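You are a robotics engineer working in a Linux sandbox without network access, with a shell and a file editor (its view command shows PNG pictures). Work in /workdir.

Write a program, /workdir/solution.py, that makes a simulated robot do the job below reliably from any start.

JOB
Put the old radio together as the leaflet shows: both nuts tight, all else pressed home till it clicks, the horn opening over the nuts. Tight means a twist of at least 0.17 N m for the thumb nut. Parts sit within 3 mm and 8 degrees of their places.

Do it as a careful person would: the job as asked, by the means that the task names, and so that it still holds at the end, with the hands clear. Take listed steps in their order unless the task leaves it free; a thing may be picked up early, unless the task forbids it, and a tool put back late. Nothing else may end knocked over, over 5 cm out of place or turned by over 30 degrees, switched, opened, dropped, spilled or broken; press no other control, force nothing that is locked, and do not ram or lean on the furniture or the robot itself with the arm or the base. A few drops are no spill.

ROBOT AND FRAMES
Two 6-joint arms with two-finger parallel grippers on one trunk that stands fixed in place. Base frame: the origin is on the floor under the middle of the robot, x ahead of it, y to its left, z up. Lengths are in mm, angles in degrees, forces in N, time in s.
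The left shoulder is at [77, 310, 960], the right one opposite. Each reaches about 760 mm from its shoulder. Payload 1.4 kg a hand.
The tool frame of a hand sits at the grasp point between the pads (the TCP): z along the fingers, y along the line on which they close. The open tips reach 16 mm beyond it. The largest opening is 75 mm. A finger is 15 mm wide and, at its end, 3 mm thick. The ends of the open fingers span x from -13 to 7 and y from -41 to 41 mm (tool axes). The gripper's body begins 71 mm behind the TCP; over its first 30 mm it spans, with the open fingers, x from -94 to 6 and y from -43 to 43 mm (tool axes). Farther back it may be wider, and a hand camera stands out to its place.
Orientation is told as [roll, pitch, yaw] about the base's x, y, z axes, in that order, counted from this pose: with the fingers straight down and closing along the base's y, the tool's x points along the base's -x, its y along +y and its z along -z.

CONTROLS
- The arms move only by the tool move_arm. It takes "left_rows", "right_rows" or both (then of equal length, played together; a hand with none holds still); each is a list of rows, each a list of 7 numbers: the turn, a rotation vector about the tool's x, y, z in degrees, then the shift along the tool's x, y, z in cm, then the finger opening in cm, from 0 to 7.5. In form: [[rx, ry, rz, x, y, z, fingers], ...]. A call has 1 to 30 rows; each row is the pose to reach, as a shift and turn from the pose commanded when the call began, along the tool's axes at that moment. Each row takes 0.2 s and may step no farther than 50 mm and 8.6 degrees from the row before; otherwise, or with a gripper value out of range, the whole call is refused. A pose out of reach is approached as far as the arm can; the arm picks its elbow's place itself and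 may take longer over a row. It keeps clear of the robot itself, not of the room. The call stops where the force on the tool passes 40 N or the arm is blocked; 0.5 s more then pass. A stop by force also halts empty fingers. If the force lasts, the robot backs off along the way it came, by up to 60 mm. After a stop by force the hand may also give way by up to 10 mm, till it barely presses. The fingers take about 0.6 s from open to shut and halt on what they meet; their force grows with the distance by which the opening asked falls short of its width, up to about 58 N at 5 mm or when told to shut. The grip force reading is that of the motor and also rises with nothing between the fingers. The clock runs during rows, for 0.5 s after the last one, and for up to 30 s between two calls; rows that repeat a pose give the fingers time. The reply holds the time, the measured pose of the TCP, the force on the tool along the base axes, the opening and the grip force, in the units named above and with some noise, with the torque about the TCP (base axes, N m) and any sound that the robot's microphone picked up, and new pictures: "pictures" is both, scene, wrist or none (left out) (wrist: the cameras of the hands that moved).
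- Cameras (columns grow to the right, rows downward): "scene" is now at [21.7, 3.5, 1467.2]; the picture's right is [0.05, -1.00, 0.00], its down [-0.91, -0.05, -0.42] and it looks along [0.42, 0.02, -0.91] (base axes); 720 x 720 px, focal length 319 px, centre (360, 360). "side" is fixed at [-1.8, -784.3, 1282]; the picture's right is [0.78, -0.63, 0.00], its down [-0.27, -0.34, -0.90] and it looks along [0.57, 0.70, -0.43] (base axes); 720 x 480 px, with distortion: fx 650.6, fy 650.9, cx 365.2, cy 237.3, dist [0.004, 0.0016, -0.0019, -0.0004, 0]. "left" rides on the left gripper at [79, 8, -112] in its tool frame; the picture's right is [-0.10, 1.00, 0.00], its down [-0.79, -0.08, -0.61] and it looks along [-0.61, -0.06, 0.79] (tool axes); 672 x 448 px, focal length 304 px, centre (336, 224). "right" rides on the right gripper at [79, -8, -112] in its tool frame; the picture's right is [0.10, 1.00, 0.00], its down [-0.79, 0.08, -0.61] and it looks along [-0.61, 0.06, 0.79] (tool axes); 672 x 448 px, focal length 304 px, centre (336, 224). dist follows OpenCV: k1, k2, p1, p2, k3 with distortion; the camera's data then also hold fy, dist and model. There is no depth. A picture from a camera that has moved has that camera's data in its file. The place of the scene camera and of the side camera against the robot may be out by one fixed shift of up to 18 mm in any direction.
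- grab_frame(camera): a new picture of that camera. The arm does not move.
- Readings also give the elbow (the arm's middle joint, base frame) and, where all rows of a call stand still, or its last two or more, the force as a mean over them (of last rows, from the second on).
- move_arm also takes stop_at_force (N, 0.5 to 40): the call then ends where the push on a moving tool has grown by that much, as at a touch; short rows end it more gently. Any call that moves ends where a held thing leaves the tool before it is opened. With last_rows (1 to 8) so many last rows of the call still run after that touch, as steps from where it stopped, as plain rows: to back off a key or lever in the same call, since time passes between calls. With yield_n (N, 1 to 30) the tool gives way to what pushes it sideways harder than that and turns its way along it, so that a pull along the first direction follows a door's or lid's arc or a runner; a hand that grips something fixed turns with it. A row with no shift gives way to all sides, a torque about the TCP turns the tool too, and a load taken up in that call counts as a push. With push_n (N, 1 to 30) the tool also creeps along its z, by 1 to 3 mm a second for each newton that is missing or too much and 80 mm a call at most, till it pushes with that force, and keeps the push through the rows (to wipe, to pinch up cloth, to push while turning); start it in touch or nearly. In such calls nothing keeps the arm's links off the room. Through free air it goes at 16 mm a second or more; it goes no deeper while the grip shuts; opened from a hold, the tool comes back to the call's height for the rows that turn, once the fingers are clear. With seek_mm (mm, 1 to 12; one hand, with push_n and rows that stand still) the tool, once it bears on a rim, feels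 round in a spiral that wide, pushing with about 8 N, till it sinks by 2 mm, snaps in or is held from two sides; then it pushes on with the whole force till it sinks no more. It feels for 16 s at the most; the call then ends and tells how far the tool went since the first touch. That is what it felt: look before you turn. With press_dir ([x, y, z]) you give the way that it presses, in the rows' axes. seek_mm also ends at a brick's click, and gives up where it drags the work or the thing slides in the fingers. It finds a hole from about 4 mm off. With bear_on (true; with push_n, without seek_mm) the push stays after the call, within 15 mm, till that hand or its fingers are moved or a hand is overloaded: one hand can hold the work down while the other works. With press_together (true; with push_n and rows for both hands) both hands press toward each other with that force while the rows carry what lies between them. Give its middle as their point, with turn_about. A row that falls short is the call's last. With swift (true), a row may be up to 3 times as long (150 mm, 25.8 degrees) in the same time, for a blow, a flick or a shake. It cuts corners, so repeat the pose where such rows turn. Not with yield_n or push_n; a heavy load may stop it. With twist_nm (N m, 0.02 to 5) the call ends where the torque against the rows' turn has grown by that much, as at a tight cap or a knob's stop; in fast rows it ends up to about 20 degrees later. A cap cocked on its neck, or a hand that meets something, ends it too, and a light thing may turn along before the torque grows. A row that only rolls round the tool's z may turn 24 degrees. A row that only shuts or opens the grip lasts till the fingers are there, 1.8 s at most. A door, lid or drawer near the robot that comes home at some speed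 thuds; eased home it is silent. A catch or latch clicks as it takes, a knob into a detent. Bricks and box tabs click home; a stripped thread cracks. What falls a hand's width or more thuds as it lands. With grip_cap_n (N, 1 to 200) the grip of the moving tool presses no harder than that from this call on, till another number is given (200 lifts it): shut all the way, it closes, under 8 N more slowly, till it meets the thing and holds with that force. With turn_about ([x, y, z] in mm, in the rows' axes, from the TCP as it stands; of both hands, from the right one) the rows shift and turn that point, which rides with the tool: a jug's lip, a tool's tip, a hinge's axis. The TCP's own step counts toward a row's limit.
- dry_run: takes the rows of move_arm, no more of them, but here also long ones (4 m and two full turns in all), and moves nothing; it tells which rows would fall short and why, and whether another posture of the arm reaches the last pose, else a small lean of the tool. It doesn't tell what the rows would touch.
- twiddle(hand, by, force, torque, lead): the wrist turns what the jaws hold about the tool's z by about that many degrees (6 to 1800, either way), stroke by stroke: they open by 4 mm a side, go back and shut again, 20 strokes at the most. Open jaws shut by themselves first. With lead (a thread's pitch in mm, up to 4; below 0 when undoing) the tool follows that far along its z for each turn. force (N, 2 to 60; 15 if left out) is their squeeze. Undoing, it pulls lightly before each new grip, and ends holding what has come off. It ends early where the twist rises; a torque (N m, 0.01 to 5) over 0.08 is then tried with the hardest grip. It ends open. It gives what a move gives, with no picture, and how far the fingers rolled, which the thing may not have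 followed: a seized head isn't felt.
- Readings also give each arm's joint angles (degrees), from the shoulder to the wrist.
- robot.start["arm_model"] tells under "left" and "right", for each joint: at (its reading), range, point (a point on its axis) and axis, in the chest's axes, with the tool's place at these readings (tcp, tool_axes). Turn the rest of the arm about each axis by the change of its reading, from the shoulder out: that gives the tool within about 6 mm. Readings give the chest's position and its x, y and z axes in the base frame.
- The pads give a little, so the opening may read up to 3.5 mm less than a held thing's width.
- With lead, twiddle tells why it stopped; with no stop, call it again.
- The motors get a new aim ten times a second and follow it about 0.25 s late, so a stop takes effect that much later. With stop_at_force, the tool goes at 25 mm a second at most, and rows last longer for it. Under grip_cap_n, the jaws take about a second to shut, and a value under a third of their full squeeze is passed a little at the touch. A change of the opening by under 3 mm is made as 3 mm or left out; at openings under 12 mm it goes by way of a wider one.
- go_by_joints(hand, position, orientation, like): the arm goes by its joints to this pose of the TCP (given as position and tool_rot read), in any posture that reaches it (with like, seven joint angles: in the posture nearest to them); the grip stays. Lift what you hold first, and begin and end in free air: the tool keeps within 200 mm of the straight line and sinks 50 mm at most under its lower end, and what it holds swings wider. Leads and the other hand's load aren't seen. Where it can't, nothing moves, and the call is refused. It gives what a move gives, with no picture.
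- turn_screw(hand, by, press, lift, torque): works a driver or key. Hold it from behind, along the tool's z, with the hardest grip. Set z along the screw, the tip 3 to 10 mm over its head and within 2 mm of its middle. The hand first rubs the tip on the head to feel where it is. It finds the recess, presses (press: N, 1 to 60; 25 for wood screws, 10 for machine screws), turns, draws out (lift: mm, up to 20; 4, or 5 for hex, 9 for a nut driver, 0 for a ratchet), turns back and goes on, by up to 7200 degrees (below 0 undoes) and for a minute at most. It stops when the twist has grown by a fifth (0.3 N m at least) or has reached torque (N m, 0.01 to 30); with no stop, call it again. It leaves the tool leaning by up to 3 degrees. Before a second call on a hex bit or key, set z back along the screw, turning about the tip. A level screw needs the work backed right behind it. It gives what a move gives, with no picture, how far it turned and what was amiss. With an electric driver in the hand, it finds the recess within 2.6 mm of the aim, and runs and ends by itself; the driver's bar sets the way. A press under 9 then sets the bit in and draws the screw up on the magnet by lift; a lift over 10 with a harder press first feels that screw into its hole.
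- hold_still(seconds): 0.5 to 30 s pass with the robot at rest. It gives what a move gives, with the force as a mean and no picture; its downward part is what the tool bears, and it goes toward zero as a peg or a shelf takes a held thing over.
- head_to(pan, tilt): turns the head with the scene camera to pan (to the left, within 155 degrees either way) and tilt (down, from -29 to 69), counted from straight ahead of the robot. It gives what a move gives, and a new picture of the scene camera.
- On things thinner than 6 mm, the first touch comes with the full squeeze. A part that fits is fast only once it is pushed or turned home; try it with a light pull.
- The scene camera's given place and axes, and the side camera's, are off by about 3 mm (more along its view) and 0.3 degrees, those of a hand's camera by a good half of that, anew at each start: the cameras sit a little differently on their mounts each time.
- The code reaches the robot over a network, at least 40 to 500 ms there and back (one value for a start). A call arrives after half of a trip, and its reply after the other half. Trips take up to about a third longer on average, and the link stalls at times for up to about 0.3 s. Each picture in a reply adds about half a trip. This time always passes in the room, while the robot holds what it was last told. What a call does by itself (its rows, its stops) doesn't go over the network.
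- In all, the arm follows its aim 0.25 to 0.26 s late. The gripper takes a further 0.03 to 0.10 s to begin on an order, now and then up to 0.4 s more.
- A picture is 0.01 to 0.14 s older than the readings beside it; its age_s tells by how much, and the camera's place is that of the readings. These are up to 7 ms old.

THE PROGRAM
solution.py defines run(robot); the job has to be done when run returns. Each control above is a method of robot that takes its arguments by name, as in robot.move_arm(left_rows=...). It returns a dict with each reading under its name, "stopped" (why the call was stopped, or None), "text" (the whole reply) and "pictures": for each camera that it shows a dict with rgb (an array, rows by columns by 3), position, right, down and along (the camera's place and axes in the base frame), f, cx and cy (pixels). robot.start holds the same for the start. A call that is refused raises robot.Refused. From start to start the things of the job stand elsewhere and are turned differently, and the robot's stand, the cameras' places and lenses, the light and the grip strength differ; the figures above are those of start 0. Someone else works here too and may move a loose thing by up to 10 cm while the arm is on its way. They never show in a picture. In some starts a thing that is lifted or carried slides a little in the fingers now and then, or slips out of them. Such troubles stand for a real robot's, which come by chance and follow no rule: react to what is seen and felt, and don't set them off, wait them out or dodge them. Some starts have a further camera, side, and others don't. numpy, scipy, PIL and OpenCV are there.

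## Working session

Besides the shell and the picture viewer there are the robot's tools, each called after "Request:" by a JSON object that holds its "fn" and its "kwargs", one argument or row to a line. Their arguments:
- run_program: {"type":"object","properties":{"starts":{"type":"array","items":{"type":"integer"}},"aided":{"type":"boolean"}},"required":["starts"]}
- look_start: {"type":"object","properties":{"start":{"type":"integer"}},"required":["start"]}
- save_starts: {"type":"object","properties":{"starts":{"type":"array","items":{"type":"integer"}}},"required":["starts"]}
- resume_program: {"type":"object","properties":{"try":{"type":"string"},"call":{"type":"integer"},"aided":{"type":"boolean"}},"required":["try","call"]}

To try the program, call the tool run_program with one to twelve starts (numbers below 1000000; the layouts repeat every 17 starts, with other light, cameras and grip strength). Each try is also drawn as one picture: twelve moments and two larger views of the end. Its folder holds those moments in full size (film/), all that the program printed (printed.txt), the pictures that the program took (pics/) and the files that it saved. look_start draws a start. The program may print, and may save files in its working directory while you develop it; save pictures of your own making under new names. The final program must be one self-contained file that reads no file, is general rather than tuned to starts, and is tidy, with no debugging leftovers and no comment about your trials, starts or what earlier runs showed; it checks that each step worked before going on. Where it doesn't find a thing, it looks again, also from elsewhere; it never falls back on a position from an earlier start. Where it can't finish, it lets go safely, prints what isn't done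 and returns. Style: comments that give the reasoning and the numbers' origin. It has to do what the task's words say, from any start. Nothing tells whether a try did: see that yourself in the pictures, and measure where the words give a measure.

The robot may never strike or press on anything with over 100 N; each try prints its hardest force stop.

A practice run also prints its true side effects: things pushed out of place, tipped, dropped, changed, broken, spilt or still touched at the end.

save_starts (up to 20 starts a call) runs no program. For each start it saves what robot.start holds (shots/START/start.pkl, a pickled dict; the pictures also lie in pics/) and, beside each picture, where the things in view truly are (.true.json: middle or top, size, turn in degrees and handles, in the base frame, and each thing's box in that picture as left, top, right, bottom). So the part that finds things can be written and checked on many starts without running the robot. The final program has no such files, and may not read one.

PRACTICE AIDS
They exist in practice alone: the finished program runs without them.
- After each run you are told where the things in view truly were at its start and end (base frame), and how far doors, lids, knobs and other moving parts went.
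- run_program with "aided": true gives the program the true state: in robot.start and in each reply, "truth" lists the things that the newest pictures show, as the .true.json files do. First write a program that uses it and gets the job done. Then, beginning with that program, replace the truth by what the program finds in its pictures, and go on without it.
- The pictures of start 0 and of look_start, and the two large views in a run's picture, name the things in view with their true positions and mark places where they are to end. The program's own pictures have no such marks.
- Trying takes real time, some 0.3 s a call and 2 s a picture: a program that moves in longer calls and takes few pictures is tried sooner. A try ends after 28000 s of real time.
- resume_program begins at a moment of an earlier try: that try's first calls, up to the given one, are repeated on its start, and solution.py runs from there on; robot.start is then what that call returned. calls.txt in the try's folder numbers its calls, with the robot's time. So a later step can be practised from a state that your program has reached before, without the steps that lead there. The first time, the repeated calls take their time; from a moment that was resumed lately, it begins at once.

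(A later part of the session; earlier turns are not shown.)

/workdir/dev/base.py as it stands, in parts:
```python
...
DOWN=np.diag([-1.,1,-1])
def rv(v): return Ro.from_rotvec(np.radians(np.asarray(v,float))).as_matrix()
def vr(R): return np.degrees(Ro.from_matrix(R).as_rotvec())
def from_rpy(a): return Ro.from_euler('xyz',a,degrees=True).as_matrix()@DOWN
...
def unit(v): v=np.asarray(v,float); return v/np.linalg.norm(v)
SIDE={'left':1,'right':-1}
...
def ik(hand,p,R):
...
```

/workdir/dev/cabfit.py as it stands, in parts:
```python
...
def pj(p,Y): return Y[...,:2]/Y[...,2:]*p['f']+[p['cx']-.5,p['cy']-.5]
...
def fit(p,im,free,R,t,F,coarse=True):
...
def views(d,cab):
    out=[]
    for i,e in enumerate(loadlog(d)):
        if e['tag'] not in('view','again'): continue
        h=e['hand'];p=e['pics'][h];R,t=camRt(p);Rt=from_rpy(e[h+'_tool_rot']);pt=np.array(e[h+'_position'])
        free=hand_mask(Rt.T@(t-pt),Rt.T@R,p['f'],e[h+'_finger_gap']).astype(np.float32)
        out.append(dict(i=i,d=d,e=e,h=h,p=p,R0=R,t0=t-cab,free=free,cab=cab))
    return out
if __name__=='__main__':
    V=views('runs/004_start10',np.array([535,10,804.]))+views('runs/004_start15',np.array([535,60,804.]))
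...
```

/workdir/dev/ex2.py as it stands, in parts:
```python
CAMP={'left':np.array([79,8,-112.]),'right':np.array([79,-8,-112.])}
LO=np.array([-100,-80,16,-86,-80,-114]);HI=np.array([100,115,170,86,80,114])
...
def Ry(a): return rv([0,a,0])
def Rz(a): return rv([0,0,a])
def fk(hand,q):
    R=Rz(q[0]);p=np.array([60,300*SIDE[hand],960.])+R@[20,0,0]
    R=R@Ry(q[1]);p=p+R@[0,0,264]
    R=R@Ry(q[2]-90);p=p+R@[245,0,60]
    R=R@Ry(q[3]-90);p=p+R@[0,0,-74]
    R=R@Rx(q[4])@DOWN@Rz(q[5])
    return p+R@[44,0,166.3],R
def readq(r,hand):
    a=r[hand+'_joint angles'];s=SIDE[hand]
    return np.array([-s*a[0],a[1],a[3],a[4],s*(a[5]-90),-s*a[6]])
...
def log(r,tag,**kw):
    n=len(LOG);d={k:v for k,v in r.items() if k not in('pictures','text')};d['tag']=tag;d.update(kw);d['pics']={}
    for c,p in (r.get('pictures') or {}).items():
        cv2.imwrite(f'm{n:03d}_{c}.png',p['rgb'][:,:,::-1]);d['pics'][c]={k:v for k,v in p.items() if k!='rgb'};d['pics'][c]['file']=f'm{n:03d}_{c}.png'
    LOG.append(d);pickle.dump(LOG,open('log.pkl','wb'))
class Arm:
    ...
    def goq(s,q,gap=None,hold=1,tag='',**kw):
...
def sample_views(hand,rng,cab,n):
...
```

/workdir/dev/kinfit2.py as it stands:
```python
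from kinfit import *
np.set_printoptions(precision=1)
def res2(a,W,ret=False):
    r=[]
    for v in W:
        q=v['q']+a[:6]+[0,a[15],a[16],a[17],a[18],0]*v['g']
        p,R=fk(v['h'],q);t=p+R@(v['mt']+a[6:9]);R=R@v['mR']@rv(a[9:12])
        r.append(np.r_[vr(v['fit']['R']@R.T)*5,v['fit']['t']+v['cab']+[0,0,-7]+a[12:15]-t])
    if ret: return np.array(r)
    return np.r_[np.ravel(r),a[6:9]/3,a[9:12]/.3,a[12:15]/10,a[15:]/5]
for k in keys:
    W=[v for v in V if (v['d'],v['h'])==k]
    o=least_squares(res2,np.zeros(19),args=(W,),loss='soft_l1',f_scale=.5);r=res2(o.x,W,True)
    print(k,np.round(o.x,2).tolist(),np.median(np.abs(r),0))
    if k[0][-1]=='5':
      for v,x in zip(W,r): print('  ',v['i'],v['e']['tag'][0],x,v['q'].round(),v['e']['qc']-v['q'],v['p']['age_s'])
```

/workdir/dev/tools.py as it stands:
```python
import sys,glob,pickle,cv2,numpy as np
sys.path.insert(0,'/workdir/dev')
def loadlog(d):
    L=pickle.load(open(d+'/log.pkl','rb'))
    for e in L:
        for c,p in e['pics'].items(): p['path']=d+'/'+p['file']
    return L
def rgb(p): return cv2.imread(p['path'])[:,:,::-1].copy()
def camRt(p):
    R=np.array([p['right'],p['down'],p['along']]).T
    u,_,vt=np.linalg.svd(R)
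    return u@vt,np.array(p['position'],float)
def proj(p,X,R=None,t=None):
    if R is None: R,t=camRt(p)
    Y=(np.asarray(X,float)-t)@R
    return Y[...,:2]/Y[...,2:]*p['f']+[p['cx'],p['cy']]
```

```bash
cd /workdir; echo $PYTHONPATH; python3 dev/kinfit2.py | tail -n +9 | cut -c1-170
```

```text
('runs/004_start10', 'left') [0.15, 0.23, -3.7, 0.94, -0.2, -4.31, 0.7, -1.57, -1.55, 0.07, -0.02, 0.02, -1.46, -4.98, 7.81, 0.04, 0.58, -0.0, 0.17] [0.3 0.3 0.6 0.5 0.4 
('runs/004_start10', 'right') [-0.17, 1.0, -1.46, 0.72, -0.69, 1.58, -2.1, 1.62, -2.93, 0.01, 0.04, 0.0, -3.36, -0.98, 2.28, -0.0, 0.28, 0.21, 0.98] [0.3 0.3 0.6 0.4 0.3 
('runs/004_start15', 'left') [0.24, 0.47, -2.33, 2.31, -0.33, 2.38, 2.0, 0.44, -0.45, -0.04, -0.02, -0.02, -9.62, 0.23, 5.95, 0.01, 0.48, -0.24, 0.07] [0.4 0.1 0.6 0.2 0.
   9 v [-0.4 -0.6 -0.4 -1.4 -0.6 -0.6] [-40.  23.  77.  64.  19.  53.] [ 0.   0.3 -0.2 -0.   0.5  0.4] 0.019
   10 v [ 0.3  0.   0.7  0.5 -0.2 -0.2] [-34.  44.  67.  61.  21.  63.] [-0.1  0.4 -0.  -0.   0.2  0.3] 0.032
   12 v [ 0.   0.1 -0.4 -0.  -1.2 -0.1] [-24.  36.  65.  64.  -2.  21.] [-0.1 -0.7  1.2 -0.6  0.2 -0.3] 0.033
   14 a [ 0.3 -0.3 -0.2 -0.3 -0.9  1. ] [-24.  36.  65.  64.  -1.  21.] [-0.2 -0.2  0.8 -0.6 -0.  -0.2] 0.017
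   16 a [ 0.1  0.4  0.7  0.2 -0.1  0. ] [-24.  36.  64.  64.  -2.  21.] [-0.2 -0.9  1.4 -0.7  0.5  0. ] 0.021
   17 v [ 0.4 -0.1  0.8  0.2  0.5  0.5] [-19.  26.  85.  48. -10.  21.] [ 0.1 -0.1 -0.1  0.  -0.2 -0.1] 0.043
   18 v [ 0.9  0.6 -1.4 -0.   0.4 -1.1] [-39.  21. 103.  24.  17.  -1.] [-0.3 -0.6  0.4 -0.1  0.5 -0.4] 0.036
   19 v [ 0.2 -0.2  0.8  0.2  0.4  0. ] [-21.   6. 112.  29.  -8.  19.] [ 0.2 -0.7  0.6  0.2 -0.3  0.4] 0.036
   20 v [-0.5 -0.1 -1.7  0.  -0.4 -0.2] [-20.  -7. 125.  26.  -2.  13.] [-0.2 -0.6  0.5 -0.5  0.5 -0.5] 0.025
   21 v [ 0.   0.1 -0.6  0.   0.3 -0.7] [-42.  30.  85.  49.  32. -27.] [-0.2  0.1 -0.2  0.8  0.3 -0.8] 0.025
   22 v [ 1.1  0.4 -0.4 -0.1  0.3 -0.6] [-43.  18.  88.  49.  15. -38.] [ 0.1  0.3 -0.7  0.2 -0.2 -0.1] 0.018
   23 v [-0.4 -0.1 -0.2  0.5  0.8  0.5] [-30.  28.  90.  38.  16. -46.] [-0.1  0.6 -0.6  0.1  0.  -0.3] 0.04
   25 a [-0.2 -0.1 -0.9 -0.2  0.3  0.6] [-31.  28.  89.  38.  16. -46.] [-0.   0.2 -0.  -0.6 -0.1 -0.1] 0.034
   27 a [-0.4  0.3  0.2  0.7  1.2 -0.2] [-31.  29.  90.  37.  16. -47.] [ 0.1 -0.1 -0.8  0.9  0.   0.3] 0.028
   28 v [ 0.8 -0.  -0.7 -0.4 -0.4 -0.1] [-27.  27.  78.  54.   0. -62.] [-0.1 -0.2  0.6 -0.5 -0.3 -0.2] 0.018
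   29 v [-0.7 -0.   0.9  0.6  0.8  0.7] [-31.  36.  65.  65.  16. -68.] [-0.2  0.   0.2  0.2  0.1 -0.4] 0.017
   30 v [ 0.9  1.  -0.5 -0.5 -0.4 -0.6] [-45.  29.  74.  59.  22. -84.] [-0.3 -0.4  0.6 -0.6  0.4 -0.5] 0.02
   31 v [ 0.8  0.1  0.4 -0.2 -0.3 -1.2] [-52.  36.  65.  70.  34. -83.] [-0.2  0.3 -0.4  0.7  0.4 -0.2] 0.043
   32 v [ 0.3 -0.1 -0.3 -0.9 -0.7 -1.5] [-51.  43.  57.  78.  38. -91.] [-0.1  0.2 -0.1  0.3  0.4 -0.7] 0.042
   33 v [ 0.4 -0.1  0.4  0.6  0.5 -0.9] [ -31.   35.   75.   52.   14. -104.] [-0.1 -0.4  0.9 -1.  -0.4 -0.4] 0.032
   34 v [-0.1 -0.1  0.7  0.3  0.7  0.3] [-15.  23.  97.  36.  -2. -82.] [ 0.1 -0.2  0.1 -0.2 -0.6  0.4] 0.025
   36 a [-0.1 -0.5  0.1 -0.2 -0.   1. ] [-15.  23.  97.  36.  -2. -81.] [-0.  -0.1  0.1 -0.1 -0.3 -0.2] 0.019
   38 a [-0.6 -0.2  0.3  0.1 -0.3  0.5] [-15.  23.  98.  35.  -3. -82.] [-0.4  0.3 -0.9  0.7  0.3 -0. ] 0.023
   39 v [-0.2 -0.3 -0.2 -0.2 -1.1  1.4] [ -13.   39.   70.   56.  -22. -100.] [-0.1  0.4 -0.4  0.3 -0.5 -0.5] 0.023
   40 v [0.3 0.1 0.8 0.7 0.5 0.4] [-24.  29.  82.  45.  -7. -37.] [-0.  -0.   0.1 -0.5  0.1  0.4] 0.015
   41 v [-0.6 -0.2  0.8 -0.1  0.1 -0.1] [-31.  36.  65.  67.  16. -14.] [-0.   0.1  0.1  0.2  0.4  0.4] 0.015
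   42 v [ 0.1 -0.6  0.7 -0.3 -0.6  0.6] [-10.  50.  42.  81. -22. -27.] [ 0.1  0.1  0.6 -0.3 -0.5 -0.2] 0.03
('runs/004_start15', 'right') [-0.05, -0.8, 2.7, 2.75, -0.64, -2.77, 0.2, -2.5, 1.2, 0.0, -0.04, 0.0, -11.09, -2.9, 15.13, 0.06, -0.66, 1.38, 0.45] [0.3 0.3 0.5 0.4 0.5 0
   50 v [-0.  -0.2  0.2  0.6  2.1  0.4] [ 43.  44.  51.  61.  -2. -28.] [ 0.1  0.3 -0.3 -0.  -0.2 -0.2] 0.036
   51 v [ 0.1 -0.2  0.7 -0.1  2.   0. ] [ 41.  45.  54.  62.  -9. -28.] [-0.1 -0.2  0.8 -0.5 -0.4 -0.1] 0.038
   52 v [-0.5  0.1 -0.9 -0.2 -0.1  0.5] [ 34.  43.  58.  61.  -2. -31.] [-0.1 -0.4  0.8 -0.8  0.4 -0.5] 0.028
   53 v [ 0.1 -0.7  0.4  0.3  0.6  0.2] [ 39.  47.  57.  51.   2. -30.] [ 0.2 -0.1  0.4 -0.4  0.   0.3] 0.017
   55 a [ 0.2 -0.3 -0.1  0.2  0.3 -0. ] [ 39.  46.  58.  50.   2. -29.] [-0.1  0.5 -0.7  0.2 -0.1 -0.4] 0.041
   57 a [-0.2 -0.4  0.4  0.4  0.8 -0.5] [ 39.  46.  59.  50.   2. -30.] [-0.1  0.6 -1.1  0.6  0.5  0.3] 0.045
   58 v [ 0.2  0.  -0.4  0.3 -0.3 -1.3] [ 41.  37.  73.  44.  -5. -42.] [ 0.1  0.4 -0.6 -0.1 -0.3 -0.5] 0.034
   59 v [-0.1  0.4 -0.   0.2  0.1 -0.1] [ 37.  30.  77.  51.  -5. -32.] [-0.4  0.2 -0.7  0.6  0.5  0. ] 0.036
   60 v [-0.3 -0.1 -0.5  0.4 -0.9 -0.9] [ 37.  24.  87.  36.   7. -32.] [-0.1 -0.4  0.1 -0.3  0.4  0.1] 0.035
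   61 v [-0.2 -0.3  0.8 -1.  -0.1  0. ] [ 31.  22.  97.  26.  16. -14.] [-0.2 -0.1 -0.4  0.1  0.4 -0.1] 0.035
   62 v [ 0.6  0.8 -0.1  0.5 -0.9  1.4] [ 16.  22.  86.  49.  25. -11.] [-0.1  0.4 -0.5  0.5  0.5  0.2] 0.014
   63 v [ 0.4  0.   0.8 -1.3 -0.3  0.2] [ 28.  20. 100.  24.  17.  10.] [-0.1 -0.6  0.1  0.3 -0.2  0.1] 0.027
   64 v [ 0.4 -0.1  0.8  0.1 -0.2 -0.9] [ 47.  41.  71.  36. -17.  10.] [ 0.1 -0.   0.4 -0.   0.  -0.1] 0.017
   66 a [ 0.4 -0.1  0.8 -0.2 -0.1 -0.6] [ 48.  41.  72.  36. -16.  10.] [-0.   0.5 -0.5 -0.1 -0.1 -0.1] 0.031
   68 a [-0.2  0.1  0.8  0.2 -0.5 -1.3] [ 48.  41.  71.  36. -17.  10.] [-0.3 -0.1  0.4 -0.4  0.6  0.1] 0.035
   69 v [-0.5  0.4  0.3  0.5 -0.3  0.2] [ 58.  52.  48.  67. -39.  48.] [-0.1  0.2 -0.  -0.  -0.2  0.3] 0.035
   70 v [ 0.2 -0.1  0.5  0.4  0.7 -0.4] [ 42.  54.  42.  64. -13.  83.] [-0.1 -0.5  0.9 -0.7  0.2  0. ] 0.026
   73 v [ 0.4 -0.2 -0.7  0.1 -0.1  1.5] [20. 53. 49. 62. 30. 91.] [-0.1  0.8 -1.2  1.   0.4 -0.4] 0.019
   74 v [-0.2  0.6 -0.5 -3.3 -1.4 -4.6] [33. 57. 21. 80. 10. 52.] [ 0.3 -0.4 -0.5  4.8 -0.4 -0.2] 0.026
   75 v [-0.5 -0.7 -0.  -1.4  2.1  0.8] [ 32.  53.  29.  78.  16. -16.] [ 0.1  0.5 -1.5  1.1  0.3 -0.4] 0.032
   77 a [ 0.2 -1.4 -0.7 -0.5  0.5  1.2] [ 32.  53.  28.  79.  16. -16.] [ 0.   0.5 -0.7  0.4 -0.1 -0.3] 0.036
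   79 a [-1.1  0.2 -0.3 -2.8 -0.9 -2.7] [ 32.  56.  23.  80.  16. -16.] [-0.1 -2.2  4.9 -0.   0.3  0.2] 0.039
   80 v [  5.1 -16.6  -1.    7.3   1.2  14.9] [ 16.  54.  41.  75.  31. -47.] [ 0.1 -0.3  0.3 -0.5  0.4 -0. ] 0.039
   81 v [-0.6  0.8 -0.3 -1.5 -0.3 -0.4] [ 24.  60.  30.  74.  32. -46.] [-0.2 -0.7  0.4 -0.4  0.2 -0.3] 0.038
   82 v [-0.3  0.2 -0.7  0.5  0.6  0.3] [ 31.  51.  44.  68.  12. -47.] [-0.2 -0.5  0.2 -0.1 -0.1 -0.7] 0.027
   83 v [ 0.5  0.7 -0.5 -0.9 -0.9  0.9] [ 16.  20.  99.  34.  25. -52.] [-0.4 -0.3 -0.1  0.   0.6 -0.6] 0.03
```

```bash
cd /workdir; cat > dev/kinfit3.py <<'E'
from kinfit import *
np.set_printoptions(precision=2)
for k in keys:
    W=[v for v in V if (v['d'],v['h'])==k];h=k[1]
    A=np.vstack([np.c_[from_rpy(v['e'][h+'_tool_rot']),np.eye(3)] for v in W]);b=np.concatenate([v['p']['position']-np.array(v['e'][h+'_position']) for v in W])
    x=np.linalg.lstsq(A,b,rcond=None)[0];print(k,x,np.std(A@x-b))
    dq=[readq(v['e'],h)-ik(h,np.array(v['e'][h+'_position']),from_rpy(v['e'][h+'_tool_rot']))[0] for v in W];print(np.median(np.abs(dq),0))
for i in range(0,17,2):
    s=pickle.load(open(f'shots/{i}/start.pkl','rb'));o=[]
    for h in SIDE:
        R,t=camRt(s['pictures'][h]);Rt=from_rpy(s[h+'_tool_rot']);M=Rt.T@R
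        M0=np.array([[-.098*SIDE[h],.9952,0],[-.7868,-.0773*SIDE[h],-.6124],[-.6094,-.0603*SIDE[h],.7906]]).T
        o+=[Rt.T@(t-s[h+'_position']),vr(M0.T@M)]
    print(i,*o)
L=loadlog('runs/004_start10')
for e in L[3:9]: print(e['right_position'],e['right_tool_rot'],e['right_joint angles'],e['chest position'])
E
python3 dev/kinfit3.py | tail -n +9 | cut -c1-170
```

```text
('runs/004_start10', 'left') [  78.85    7.68 -112.39   -0.77   -0.25    0.54] 0.15828437789081673
[0.02 0.03 0.06 0.06 0.03 0.02]
('runs/004_start10', 'right') [  80.48   -7.88 -111.24    0.09   -0.93    0.42] 0.1643685555608037
[0.02 0.03 0.06 0.06 0.03 0.04]
('runs/004_start15', 'left') [  78.99    7.77 -112.39   -0.06    0.72    0.51] 0.15139603522306566
[0.03 0.04 0.05 0.05 0.03 0.04]
('runs/004_start15', 'right') [  78.93   -7.72 -112.15   -0.85    0.11    0.61] 0.15352316703160743
[0.02 0.07 0.1  0.07 0.02 0.03]
0 [  80.16    7.85 -113.08] [-0.04  0.02  0.11] [  79.43   -8.74 -112.66] [-0.09 -0.02  0.11]
2 [  78.37    6.59 -113.  ] [-0.03 -0.02 -0.05] [  77.93   -7.74 -112.79] [ 0.01 -0.11 -0.04]
4 [  79.87    8.36 -113.18] [ 0.04 -0.03 -0.12] [  79.83   -8.54 -112.66] [ 0.03 -0.06 -0.01]
6 [  78.24    7.1  -113.07] [ 0.06 -0.   -0.03] [  77.83   -7.34 -112.88] [-0.03 -0.01  0.01]
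8 [  77.94    7.92 -113.1 ] [ 0.1   0.03 -0.14] [  78.83   -6.79 -112.7 ] [ 0.03  0.   -0.07]
10 [  79.95    7.49 -112.92] [ 0.02 -0.02  0.02] [  80.26   -8.82 -111.46] [-0.02 -0.06  0.05]
12 [  79.83    8.63 -113.06] [ 0.01 -0.05 -0.09] [  79.94   -8.33 -112.82] [ 0.   -0.05 -0.09]
14 [  79.15    8.78 -113.3 ] [ 0.1   0.   -0.03] [  80.35   -7.68 -112.99] [ 0.14 -0.03  0.02]
16 [  79.47    8.46 -112.89] [-0.04 -0.04 -0.03] [  79.55   -7.58 -112.67] [ 0.   -0.05 -0.04]
[212.2, -516.7, 1038.0] [-0.3, -10.1, -55.2] [-54.8, 0.1, 0.0, 90.3, 79.5, 90.4, 0.5] [-0.1, 0.0, 959.9]
[212.2, -516.6, 1038.0] [-0.3, -10.1, -55.2] [-54.8, 0.1, 0.0, 90.3, 79.5, 90.4, 0.5] [-0.1, 0.0, 959.9]
[212.2, -516.6, 1038.0] [-0.3, -10.1, -55.2] [-54.8, 0.1, 0.0, 90.4, 79.5, 90.4, 0.5] [-0.1, 0.0, 959.9]
[212.2, -516.5, 1038.0] [-0.3, -10.1, -55.2] [-54.8, 0.1, 0.0, 90.4, 79.5, 90.4, 0.5] [-0.1, 0.0, 959.9]
[212.2, -516.5, 1038.0] [-0.3, -10.1, -55.2] [-54.7, 0.1, 0.0, 90.4, 79.5, 90.4, 0.5] [-0.1, 0.0, 959.9]
[212.1, -516.5, 1037.9] [-0.3, -10.1, -55.2] [-54.8, 0.1, 0.0, 90.4, 79.5, 90.4, 0.5] [-0.1, 0.0, 959.9]
```

```bash
cd /workdir
cat dev/base.py | sed '/^if __name__/,$d' > solution.py; sed '/^def run/,$d' dev/ex2.py >> solution.py; cat >> solution.py <<'E'
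def run(robot):
    log(robot.start,'start')
    T={}
    for t in robot.start['truth']: T.setdefault(t['name'],[]).append(np.array(t['centre']))
    cab=T['radio cabinet'][0]
    A={h:Arm(robot,h) for h in SIDE}
    park={h:np.array([55*SIDE[h],0,90,80,0,0.]) for h in SIDE}
    for h in A: A[h].gap=75;A[h].goq(park[h])
    rng=np.random.default_rng(5)
    def look(h,tgt,beta,yaw,dist,tag,up=20):
        R=Rz(yaw)@Ry(-beta)@DOWN
        d=R@np.array([-np.sin(np.radians(37.7-up)),0,np.cos(np.radians(37.7-up))])
        p=np.array(tgt)-d*dist-R@CAMP[h]
        q=ik(h,p,R)[0]
        if q is None or (q<LO).any() or (q>HI).any(): print('no',tag,beta,yaw,q);return
        hi=ik(h,p+[0,0,70],R)[0]
        if hi is not None and hi[3]<86: A[h].goq(hi)
        A[h].goq(q,hold=3,pictures='wrist',tag='part',name=tag)
        if hi is not None and hi[3]<86: A[h].goq(hi)
    for h in A:
        A[h].goq(np.array([0,0,90,80,0,0.]))
        for q in sample_views(h,rng,cab,8): A[h].goq(q,hold=3,pictures='wrist',tag='view')
        A[h].goq(np.array([0,0,90,80,0,0.]))
        if h=='left':
            for n,tg,ys in (('silver',[435,439,757],(10,)),('green',[393,157,748],(-70,-10)),('blue',[489,301,748],(0,)),('gold',[599,271,757],(-30,)),('red',[588,376,757],(-40,))):
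                for y in ys:
                    for b,up in ((0,24),(40,30)): look(h,tg,b,y,165,n,up)
            look(h,[494,130,797],15,-30,170,'coilsock')
        else:
            for n,tg,ys in (('link',[415,-233,749],(55,-20)),('nut',[413,-324,748],(0,)),('cream',[339,-320,751],(0,)),('brown',[526,-380,751],(-20,))):
                for y in ys:
                    for b,up in ((0,22),(50,32)): look(h,tg,b,y,160,n,up)
            look(h,[494,-110,805],55,10,150,'studs',30);look(h,[494,10,805],55,30,150,'shafts',30);look(h,[577,-100,797],25,20,170,'sock',25)
            A[h].goq(np.array([0,0,90,80,0,0.]))
            for y in (-60,70,0): look(h,[580,-263,790],35,y,270,'horn',22)
        A[h].goq(np.array([0,0,90,80,0,0.]))
        A[h].goq(park[h])
E
```

```text
(no output)
```

Request:
{"fn": "run_program", "kwargs": {
  "starts": [10],
  "aided": true
}}

```text
start 10: the program ran to its end; ended at 192 s after 97 calls; force stops 0; side effects: none; picture: runs/005_start10/film.png
truly, at the start (base frame, mm): radio cabinet middle [535.0, 10.0, 779.0], turned -90.0 degrees; brass link middle [415.0, -233.0, 749.0], turned -28.0 degrees; thumb nut middle [413.0, -324.0, 748.0], turned 61.0 degrees; thumb nut middle [348.0, -403.0, 748.0], turned 20.0 degrees; radio knob middle [526.0, -380.0, 751.0], turned 167.0 degrees; radio knob middle [339.0, -320.0, 751.0], turned -80.0 degrees; radio valve middle [588.0, 376.0, 757.0], turned 38.0 degrees; radio valve middle [379.0, -18.0, 757.0], turned 81.0 degrees; radio valve middle [599.0, 271.0, 757.0], turned 52.0 degrees; radio valve middle [435.0, 439.0, 757.0], turned 100.0 degrees; tuning coil middle [393.0, 157.0, 748.0], turned 154.0 degrees; tuning coil middle [489.0, 301.0, 748.0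], turned -90.0 degrees; speaker horn middle [580.0, -263.0, 789.0], turned -90.0 degrees; coil holder middle [420.0, 295.0, 750.0], turned -90.0 degrees
truly, at the end (base frame, mm): radio cabinet middle [535.0, 10.0, 779.0], turned -90.0 degrees; brass link middle [415.0, -233.0, 749.0], turned -28.0 degrees; thumb nut middle [413.0, -324.0, 748.0], turned 61.0 degrees; thumb nut middle [348.0, -403.0, 748.0], turned 20.0 degrees; radio knob middle [526.0, -380.0, 751.0], turned 167.0 degrees; radio knob middle [339.0, -320.0, 751.0], turned -80.0 degrees; radio valve middle [588.0, 376.0, 757.0], turned 38.0 degrees; radio valve middle [379.0, -18.0, 757.0], turned 81.0 degrees; radio valve middle [599.0, 271.0, 757.0], turned 52.0 degrees; radio valve middle [435.0, 439.0, 757.0], turned 100.0 degrees; tuning coil middle [393.0, 157.0, 748.0], turned 154.0 degrees; tuning coil middle [489.0, 301.0, 748.0], turned -90.0 degrees; speaker horn middle [580.0, -263.0, 789.0], turned -90.0 degrees; coil holder middle [420.0, 295.0, 750.0], turned -90.0 degrees
no gold 0 -30 None
no red 0 -40 None
no brown 0 -20 None
```

```bash
cd /workdir; python3 - <<'E'
import sys;sys.path.insert(0,'dev')
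from tools import *
L=loadlog('runs/005_start10')
ims=[]
for i,e in enumerate(L):
    if e['tag']=='part':
        im=rgb(e['pics'][e['hand']]);print(i,e['name'],end='; ')
        if e['name'] in('link','nut','cream','brown','studs','shafts','green'):
            c=im[10:170,246:426] if e['name'] not in('studs','shafts','green','link') else im[0:200,224:449]
            c=cv2.resize(c[::-1,::-1],(360,320),interpolation=cv2.INTER_CUBIC);cv2.putText(c,str(i),(3,12),0,.5,(255,255,0));ims.append(c)
while len(ims)%4: ims.append(ims[0]*0)
cv2.imwrite('v/a.png',np.vstack([np.hstack(ims[i:i+4]) for i in range(0,len(ims),4)])[:,:,::-1])
E
```

```text
Traceback (most recent call last):
  File "<stdin>", line 7, in <module>
KeyError: 'name'
```

View /workdir/v/a.png

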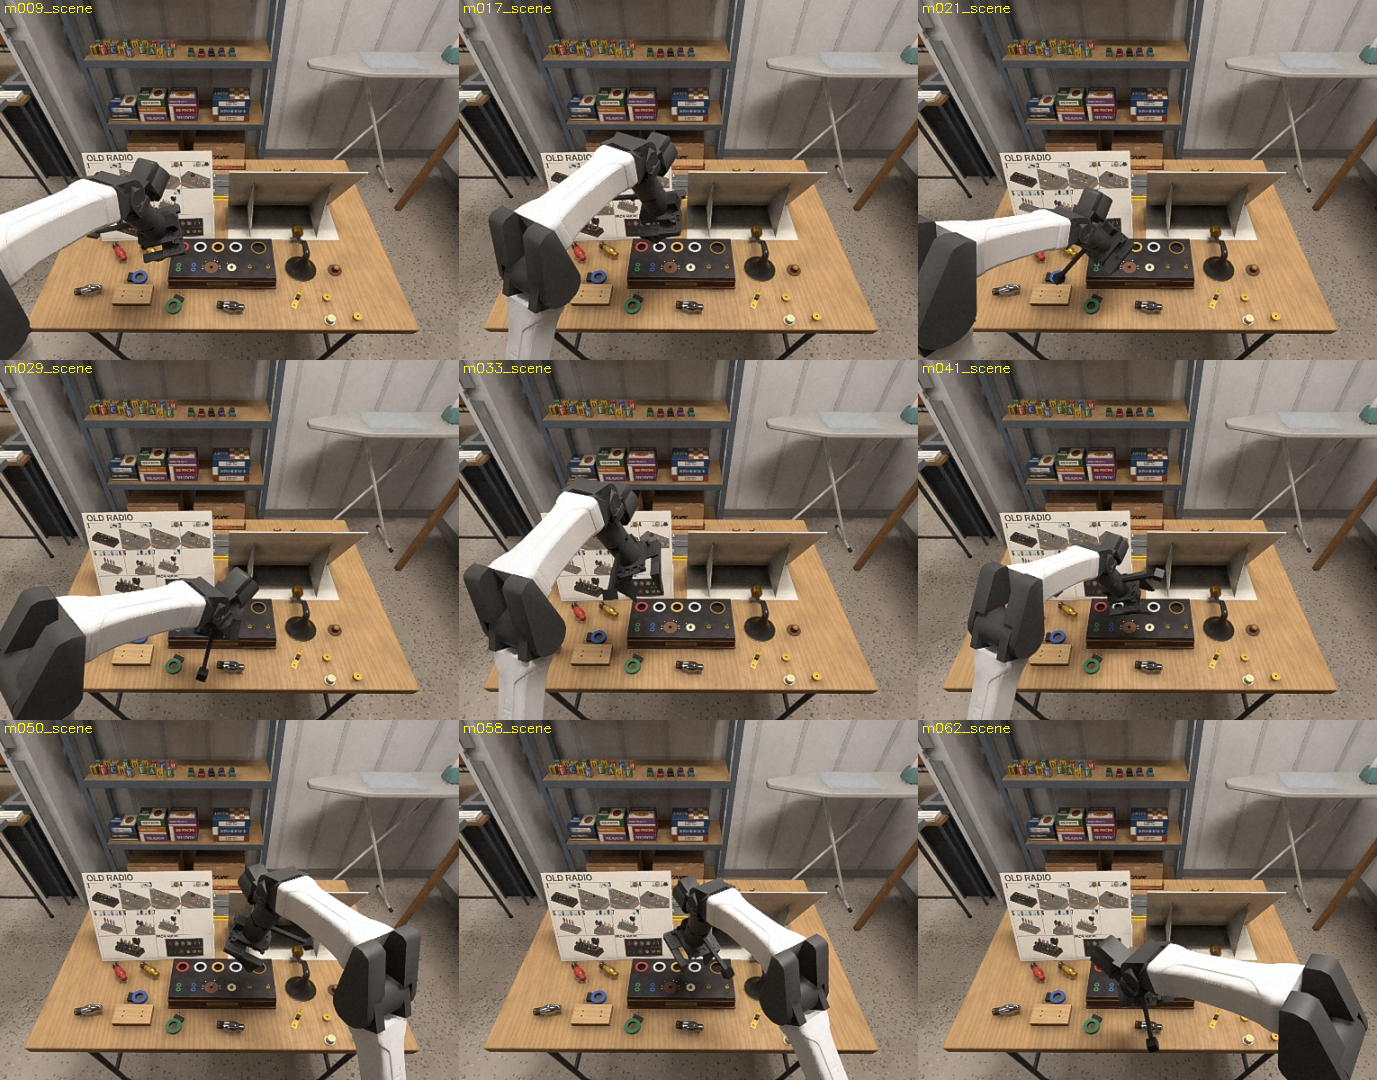

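```bash
cd /workdir; cat > dev/partviews.py <<'E'
from cabfit import *
import cabfit
V0,F=pickle.load(open('dev/cab.pkl','rb'))
cab=np.array([535,10,797.])
W=views('runs/005_start10',cab)
for v in W: v['fit']=fit(v['p'],rgb(v['p']).astype(np.float32),v['free'],v['R0'],v['t0'],F)
W=[v for v in W if v['fit'] and v['fit']['nf']>=7]+[v for v in V0 if v['d'][-2:]=='10' and v['fit'] and v['fit']['nf']>=7]
def cam(h,e,a):
    Rt=from_rpy(e[h+'_tool_rot']);q=ik(h,np.array(e[h+'_position']),Rt)[0];p,R=fk(h,q+a[:6])
    M0=np.array([[-.098*SIDE[h],.9952,0],[-.7868,-.0773*SIDE[h],-.6124],[-.6094,-.0603*SIDE[h],.7906]]).T
    u,_,vt=np.linalg.svd(M0)
    return R@u@vt@rv(a[9:12]),p+R@(np.array([79,7.7*SIDE[h],-112.3])+a[6:9])+a[12:15]
cal={}
for h in SIDE:
    def res(a):
        r=[]
        for v in W:
            if v['h']==h: R,t=cam(h,v['e'],a);r+=[vr(v['fit']['R']@R.T)*5,v['fit']['t']+cab-t]
        return np.r_[np.concatenate(r),a[6:9]/2,a[9:12]/.2,a[12:15]/2]
    o=least_squares(res,np.zeros(15),loss='soft_l1');cal[h]=o.x;print(h,o.x,np.median(np.abs(o.fun)))
names='silver silver green green green green blue blue gold red coilsock link link link link nut nut cream cream brown studs shafts sock horn horn horn'.split()
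pos=dict(silver=[435,439,757],green=[393,157,748],blue=[489,301,748],gold=[599,271,757],red=[588,376,757],coilsock=[494,130,797],link=[415,-233,749],nut=[413,-324,748],cream=[339,-320,751],brown=[526,-380,751],studs=[494,-110,805],shafts=[494,12,805],sock=[577,-100,797],horn=[580,-263,789])
PV=[]
for n,e in zip(names,[e for e in loadlog('runs/005_start10') if e['tag']=='part']):
    h=e['hand'];R,t=cam(h,e,cal[h]);PV.append(dict(name=n,h=h,p=e['pics'][h],R=R,t=t,pos=np.array(pos[n],float),e=e))
pickle.dump(PV,open('dev/pv.pkl','wb'))
E
python3 dev/partviews.py; cat > dev/pvshow.py <<'E'
from cabfit import *
PV=pickle.load(open('dev/pv.pkl','rb'))
def virt(v,half,sc):
    d=unit(v['pos']-v['t']);r=unit(np.cross(d,[0,0,1]));u=np.cross(r,d)
    a=np.arange(-half[0],half[0],1/sc);b=np.arange(half[1],-half[1],-1/sc)
    X=v['pos']+a[None,:,None]*r+b[:,None,None]*u
    uv=pj(v['p'],(X-v['t'])@v['R']).astype(np.float32)
    im=cv2.remap(rgb(v['p']),uv,None,cv2.INTER_CUBIC)
    cv2.putText(im,f"{v['name']} el{np.degrees(np.arcsin(-d[2])):.0f} d{np.linalg.norm(v['pos']-v['t']):.0f}",(3,14),0,.5,(255,255,0))
    return im
if __name__=='__main__':
    ims=[virt(PV[i],(44,22),8) for i in(12,14,11,13)]+[np.hstack([virt(PV[i],(22,22),8) for i in p]) for p in((15,16),(17,18))]
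    r=[np.hstack(ims[i:i+2]) for i in(0,2,4)]+[np.hstack([virt(PV[19],(28,22),8),virt(PV[20],(60,22),8)])]
    cv2.imwrite('v/a.png',np.vstack(r)[:,:,::-1])
E
python3 dev/pvshow.py
```

```text
left [ 0.1  0.7 -0.2  0.4 -0.2 -4.3  0.5 -1.5 -1.7  0.1 -0.  -0.   0.6  4.9 -5.2] 0.40217126948417775
right [-0.2  1.   0.3  0.5 -0.7  1.6 -0.5  1.4 -2.3  0.1  0.  -0.   3.4  0.1 -0.8] 0.44532521261750446
```

View /workdir/v/a.png

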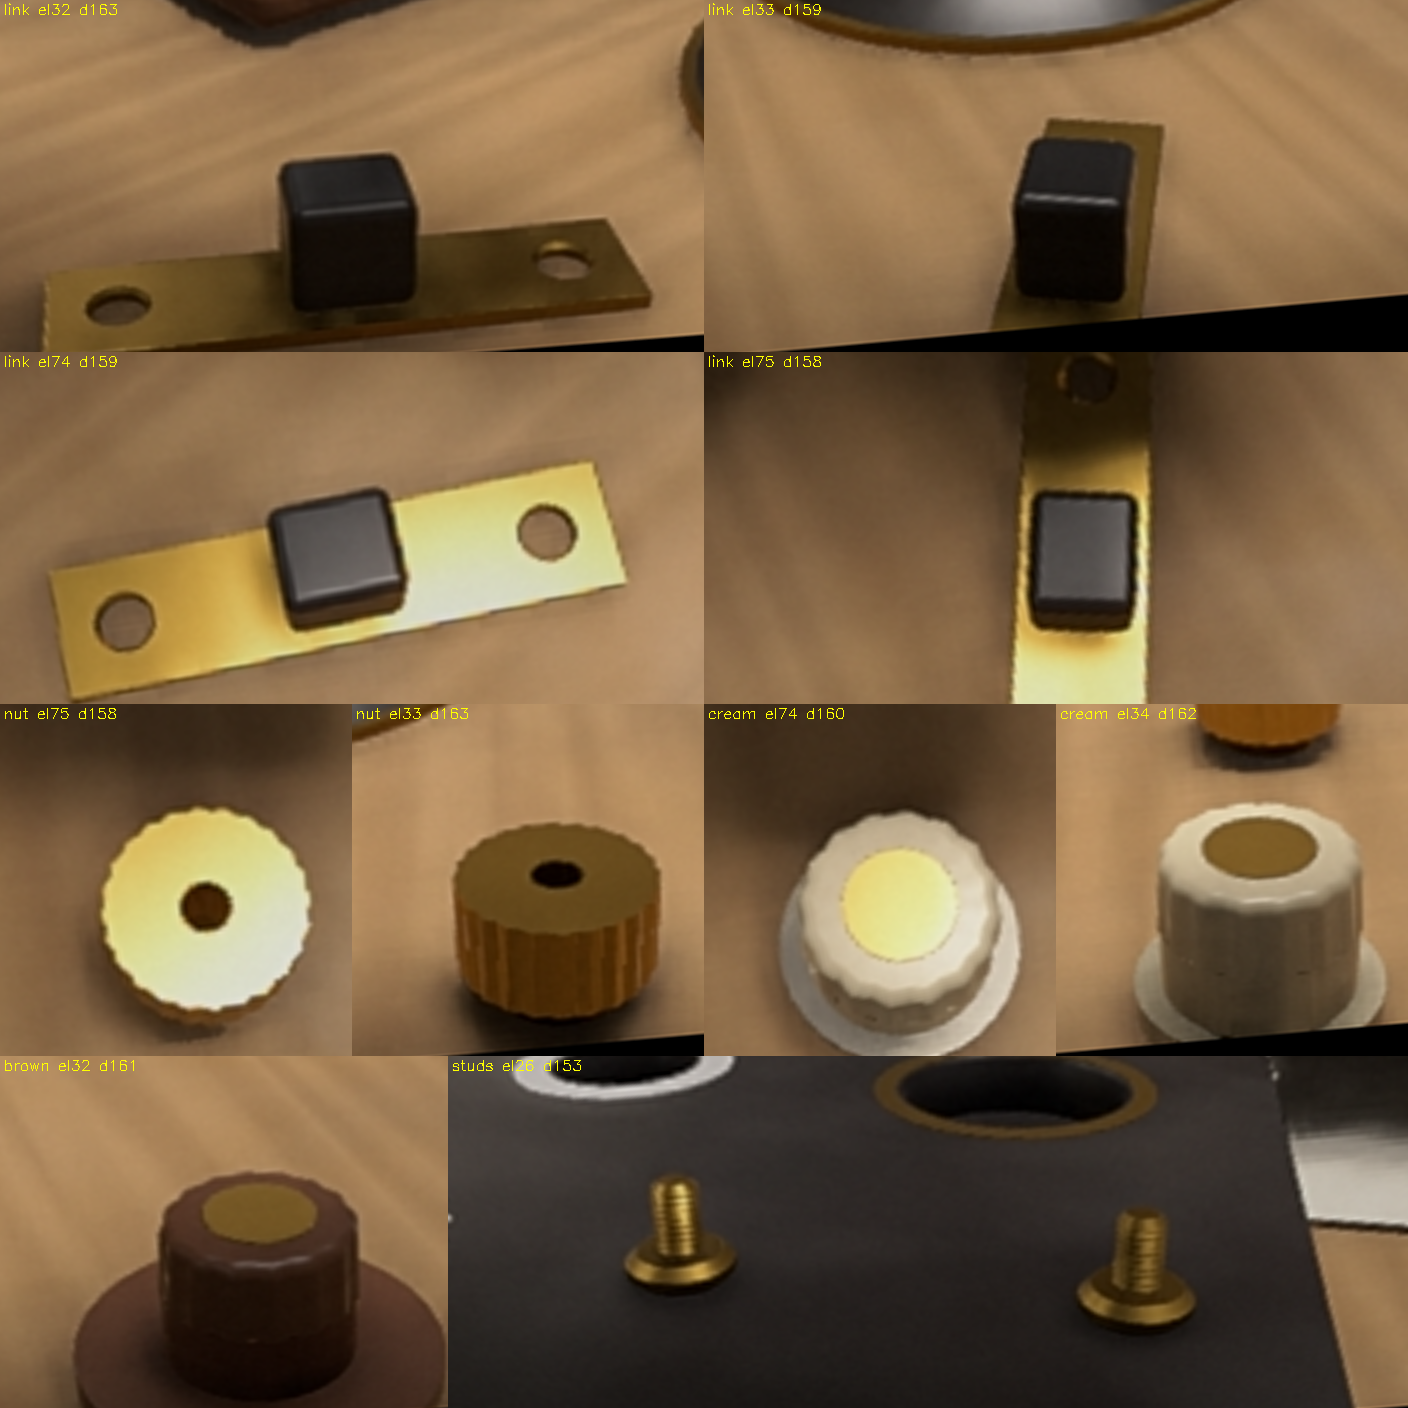

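```bash
cd /workdir; python3 - <<'E'
import sys;sys.path.insert(0,'dev')
from pvshow import *
r=[np.hstack([virt(PV[i],(50,28),7) for i in p]) for p in((0,9),(6,7))]
r.append(np.hstack([virt(PV[21],(50,20),7),virt(PV[22],(50,20),7)]))
h=np.hstack([virt(PV[i],(116.5,90),2) for i in(23,24,25)]);r.append(cv2.resize(h,(r[0].shape[1],h.shape[0])))
cv2.imwrite('v/a.png',np.vstack(r)[:,:,::-1])
E
```

```text
(no output)
```

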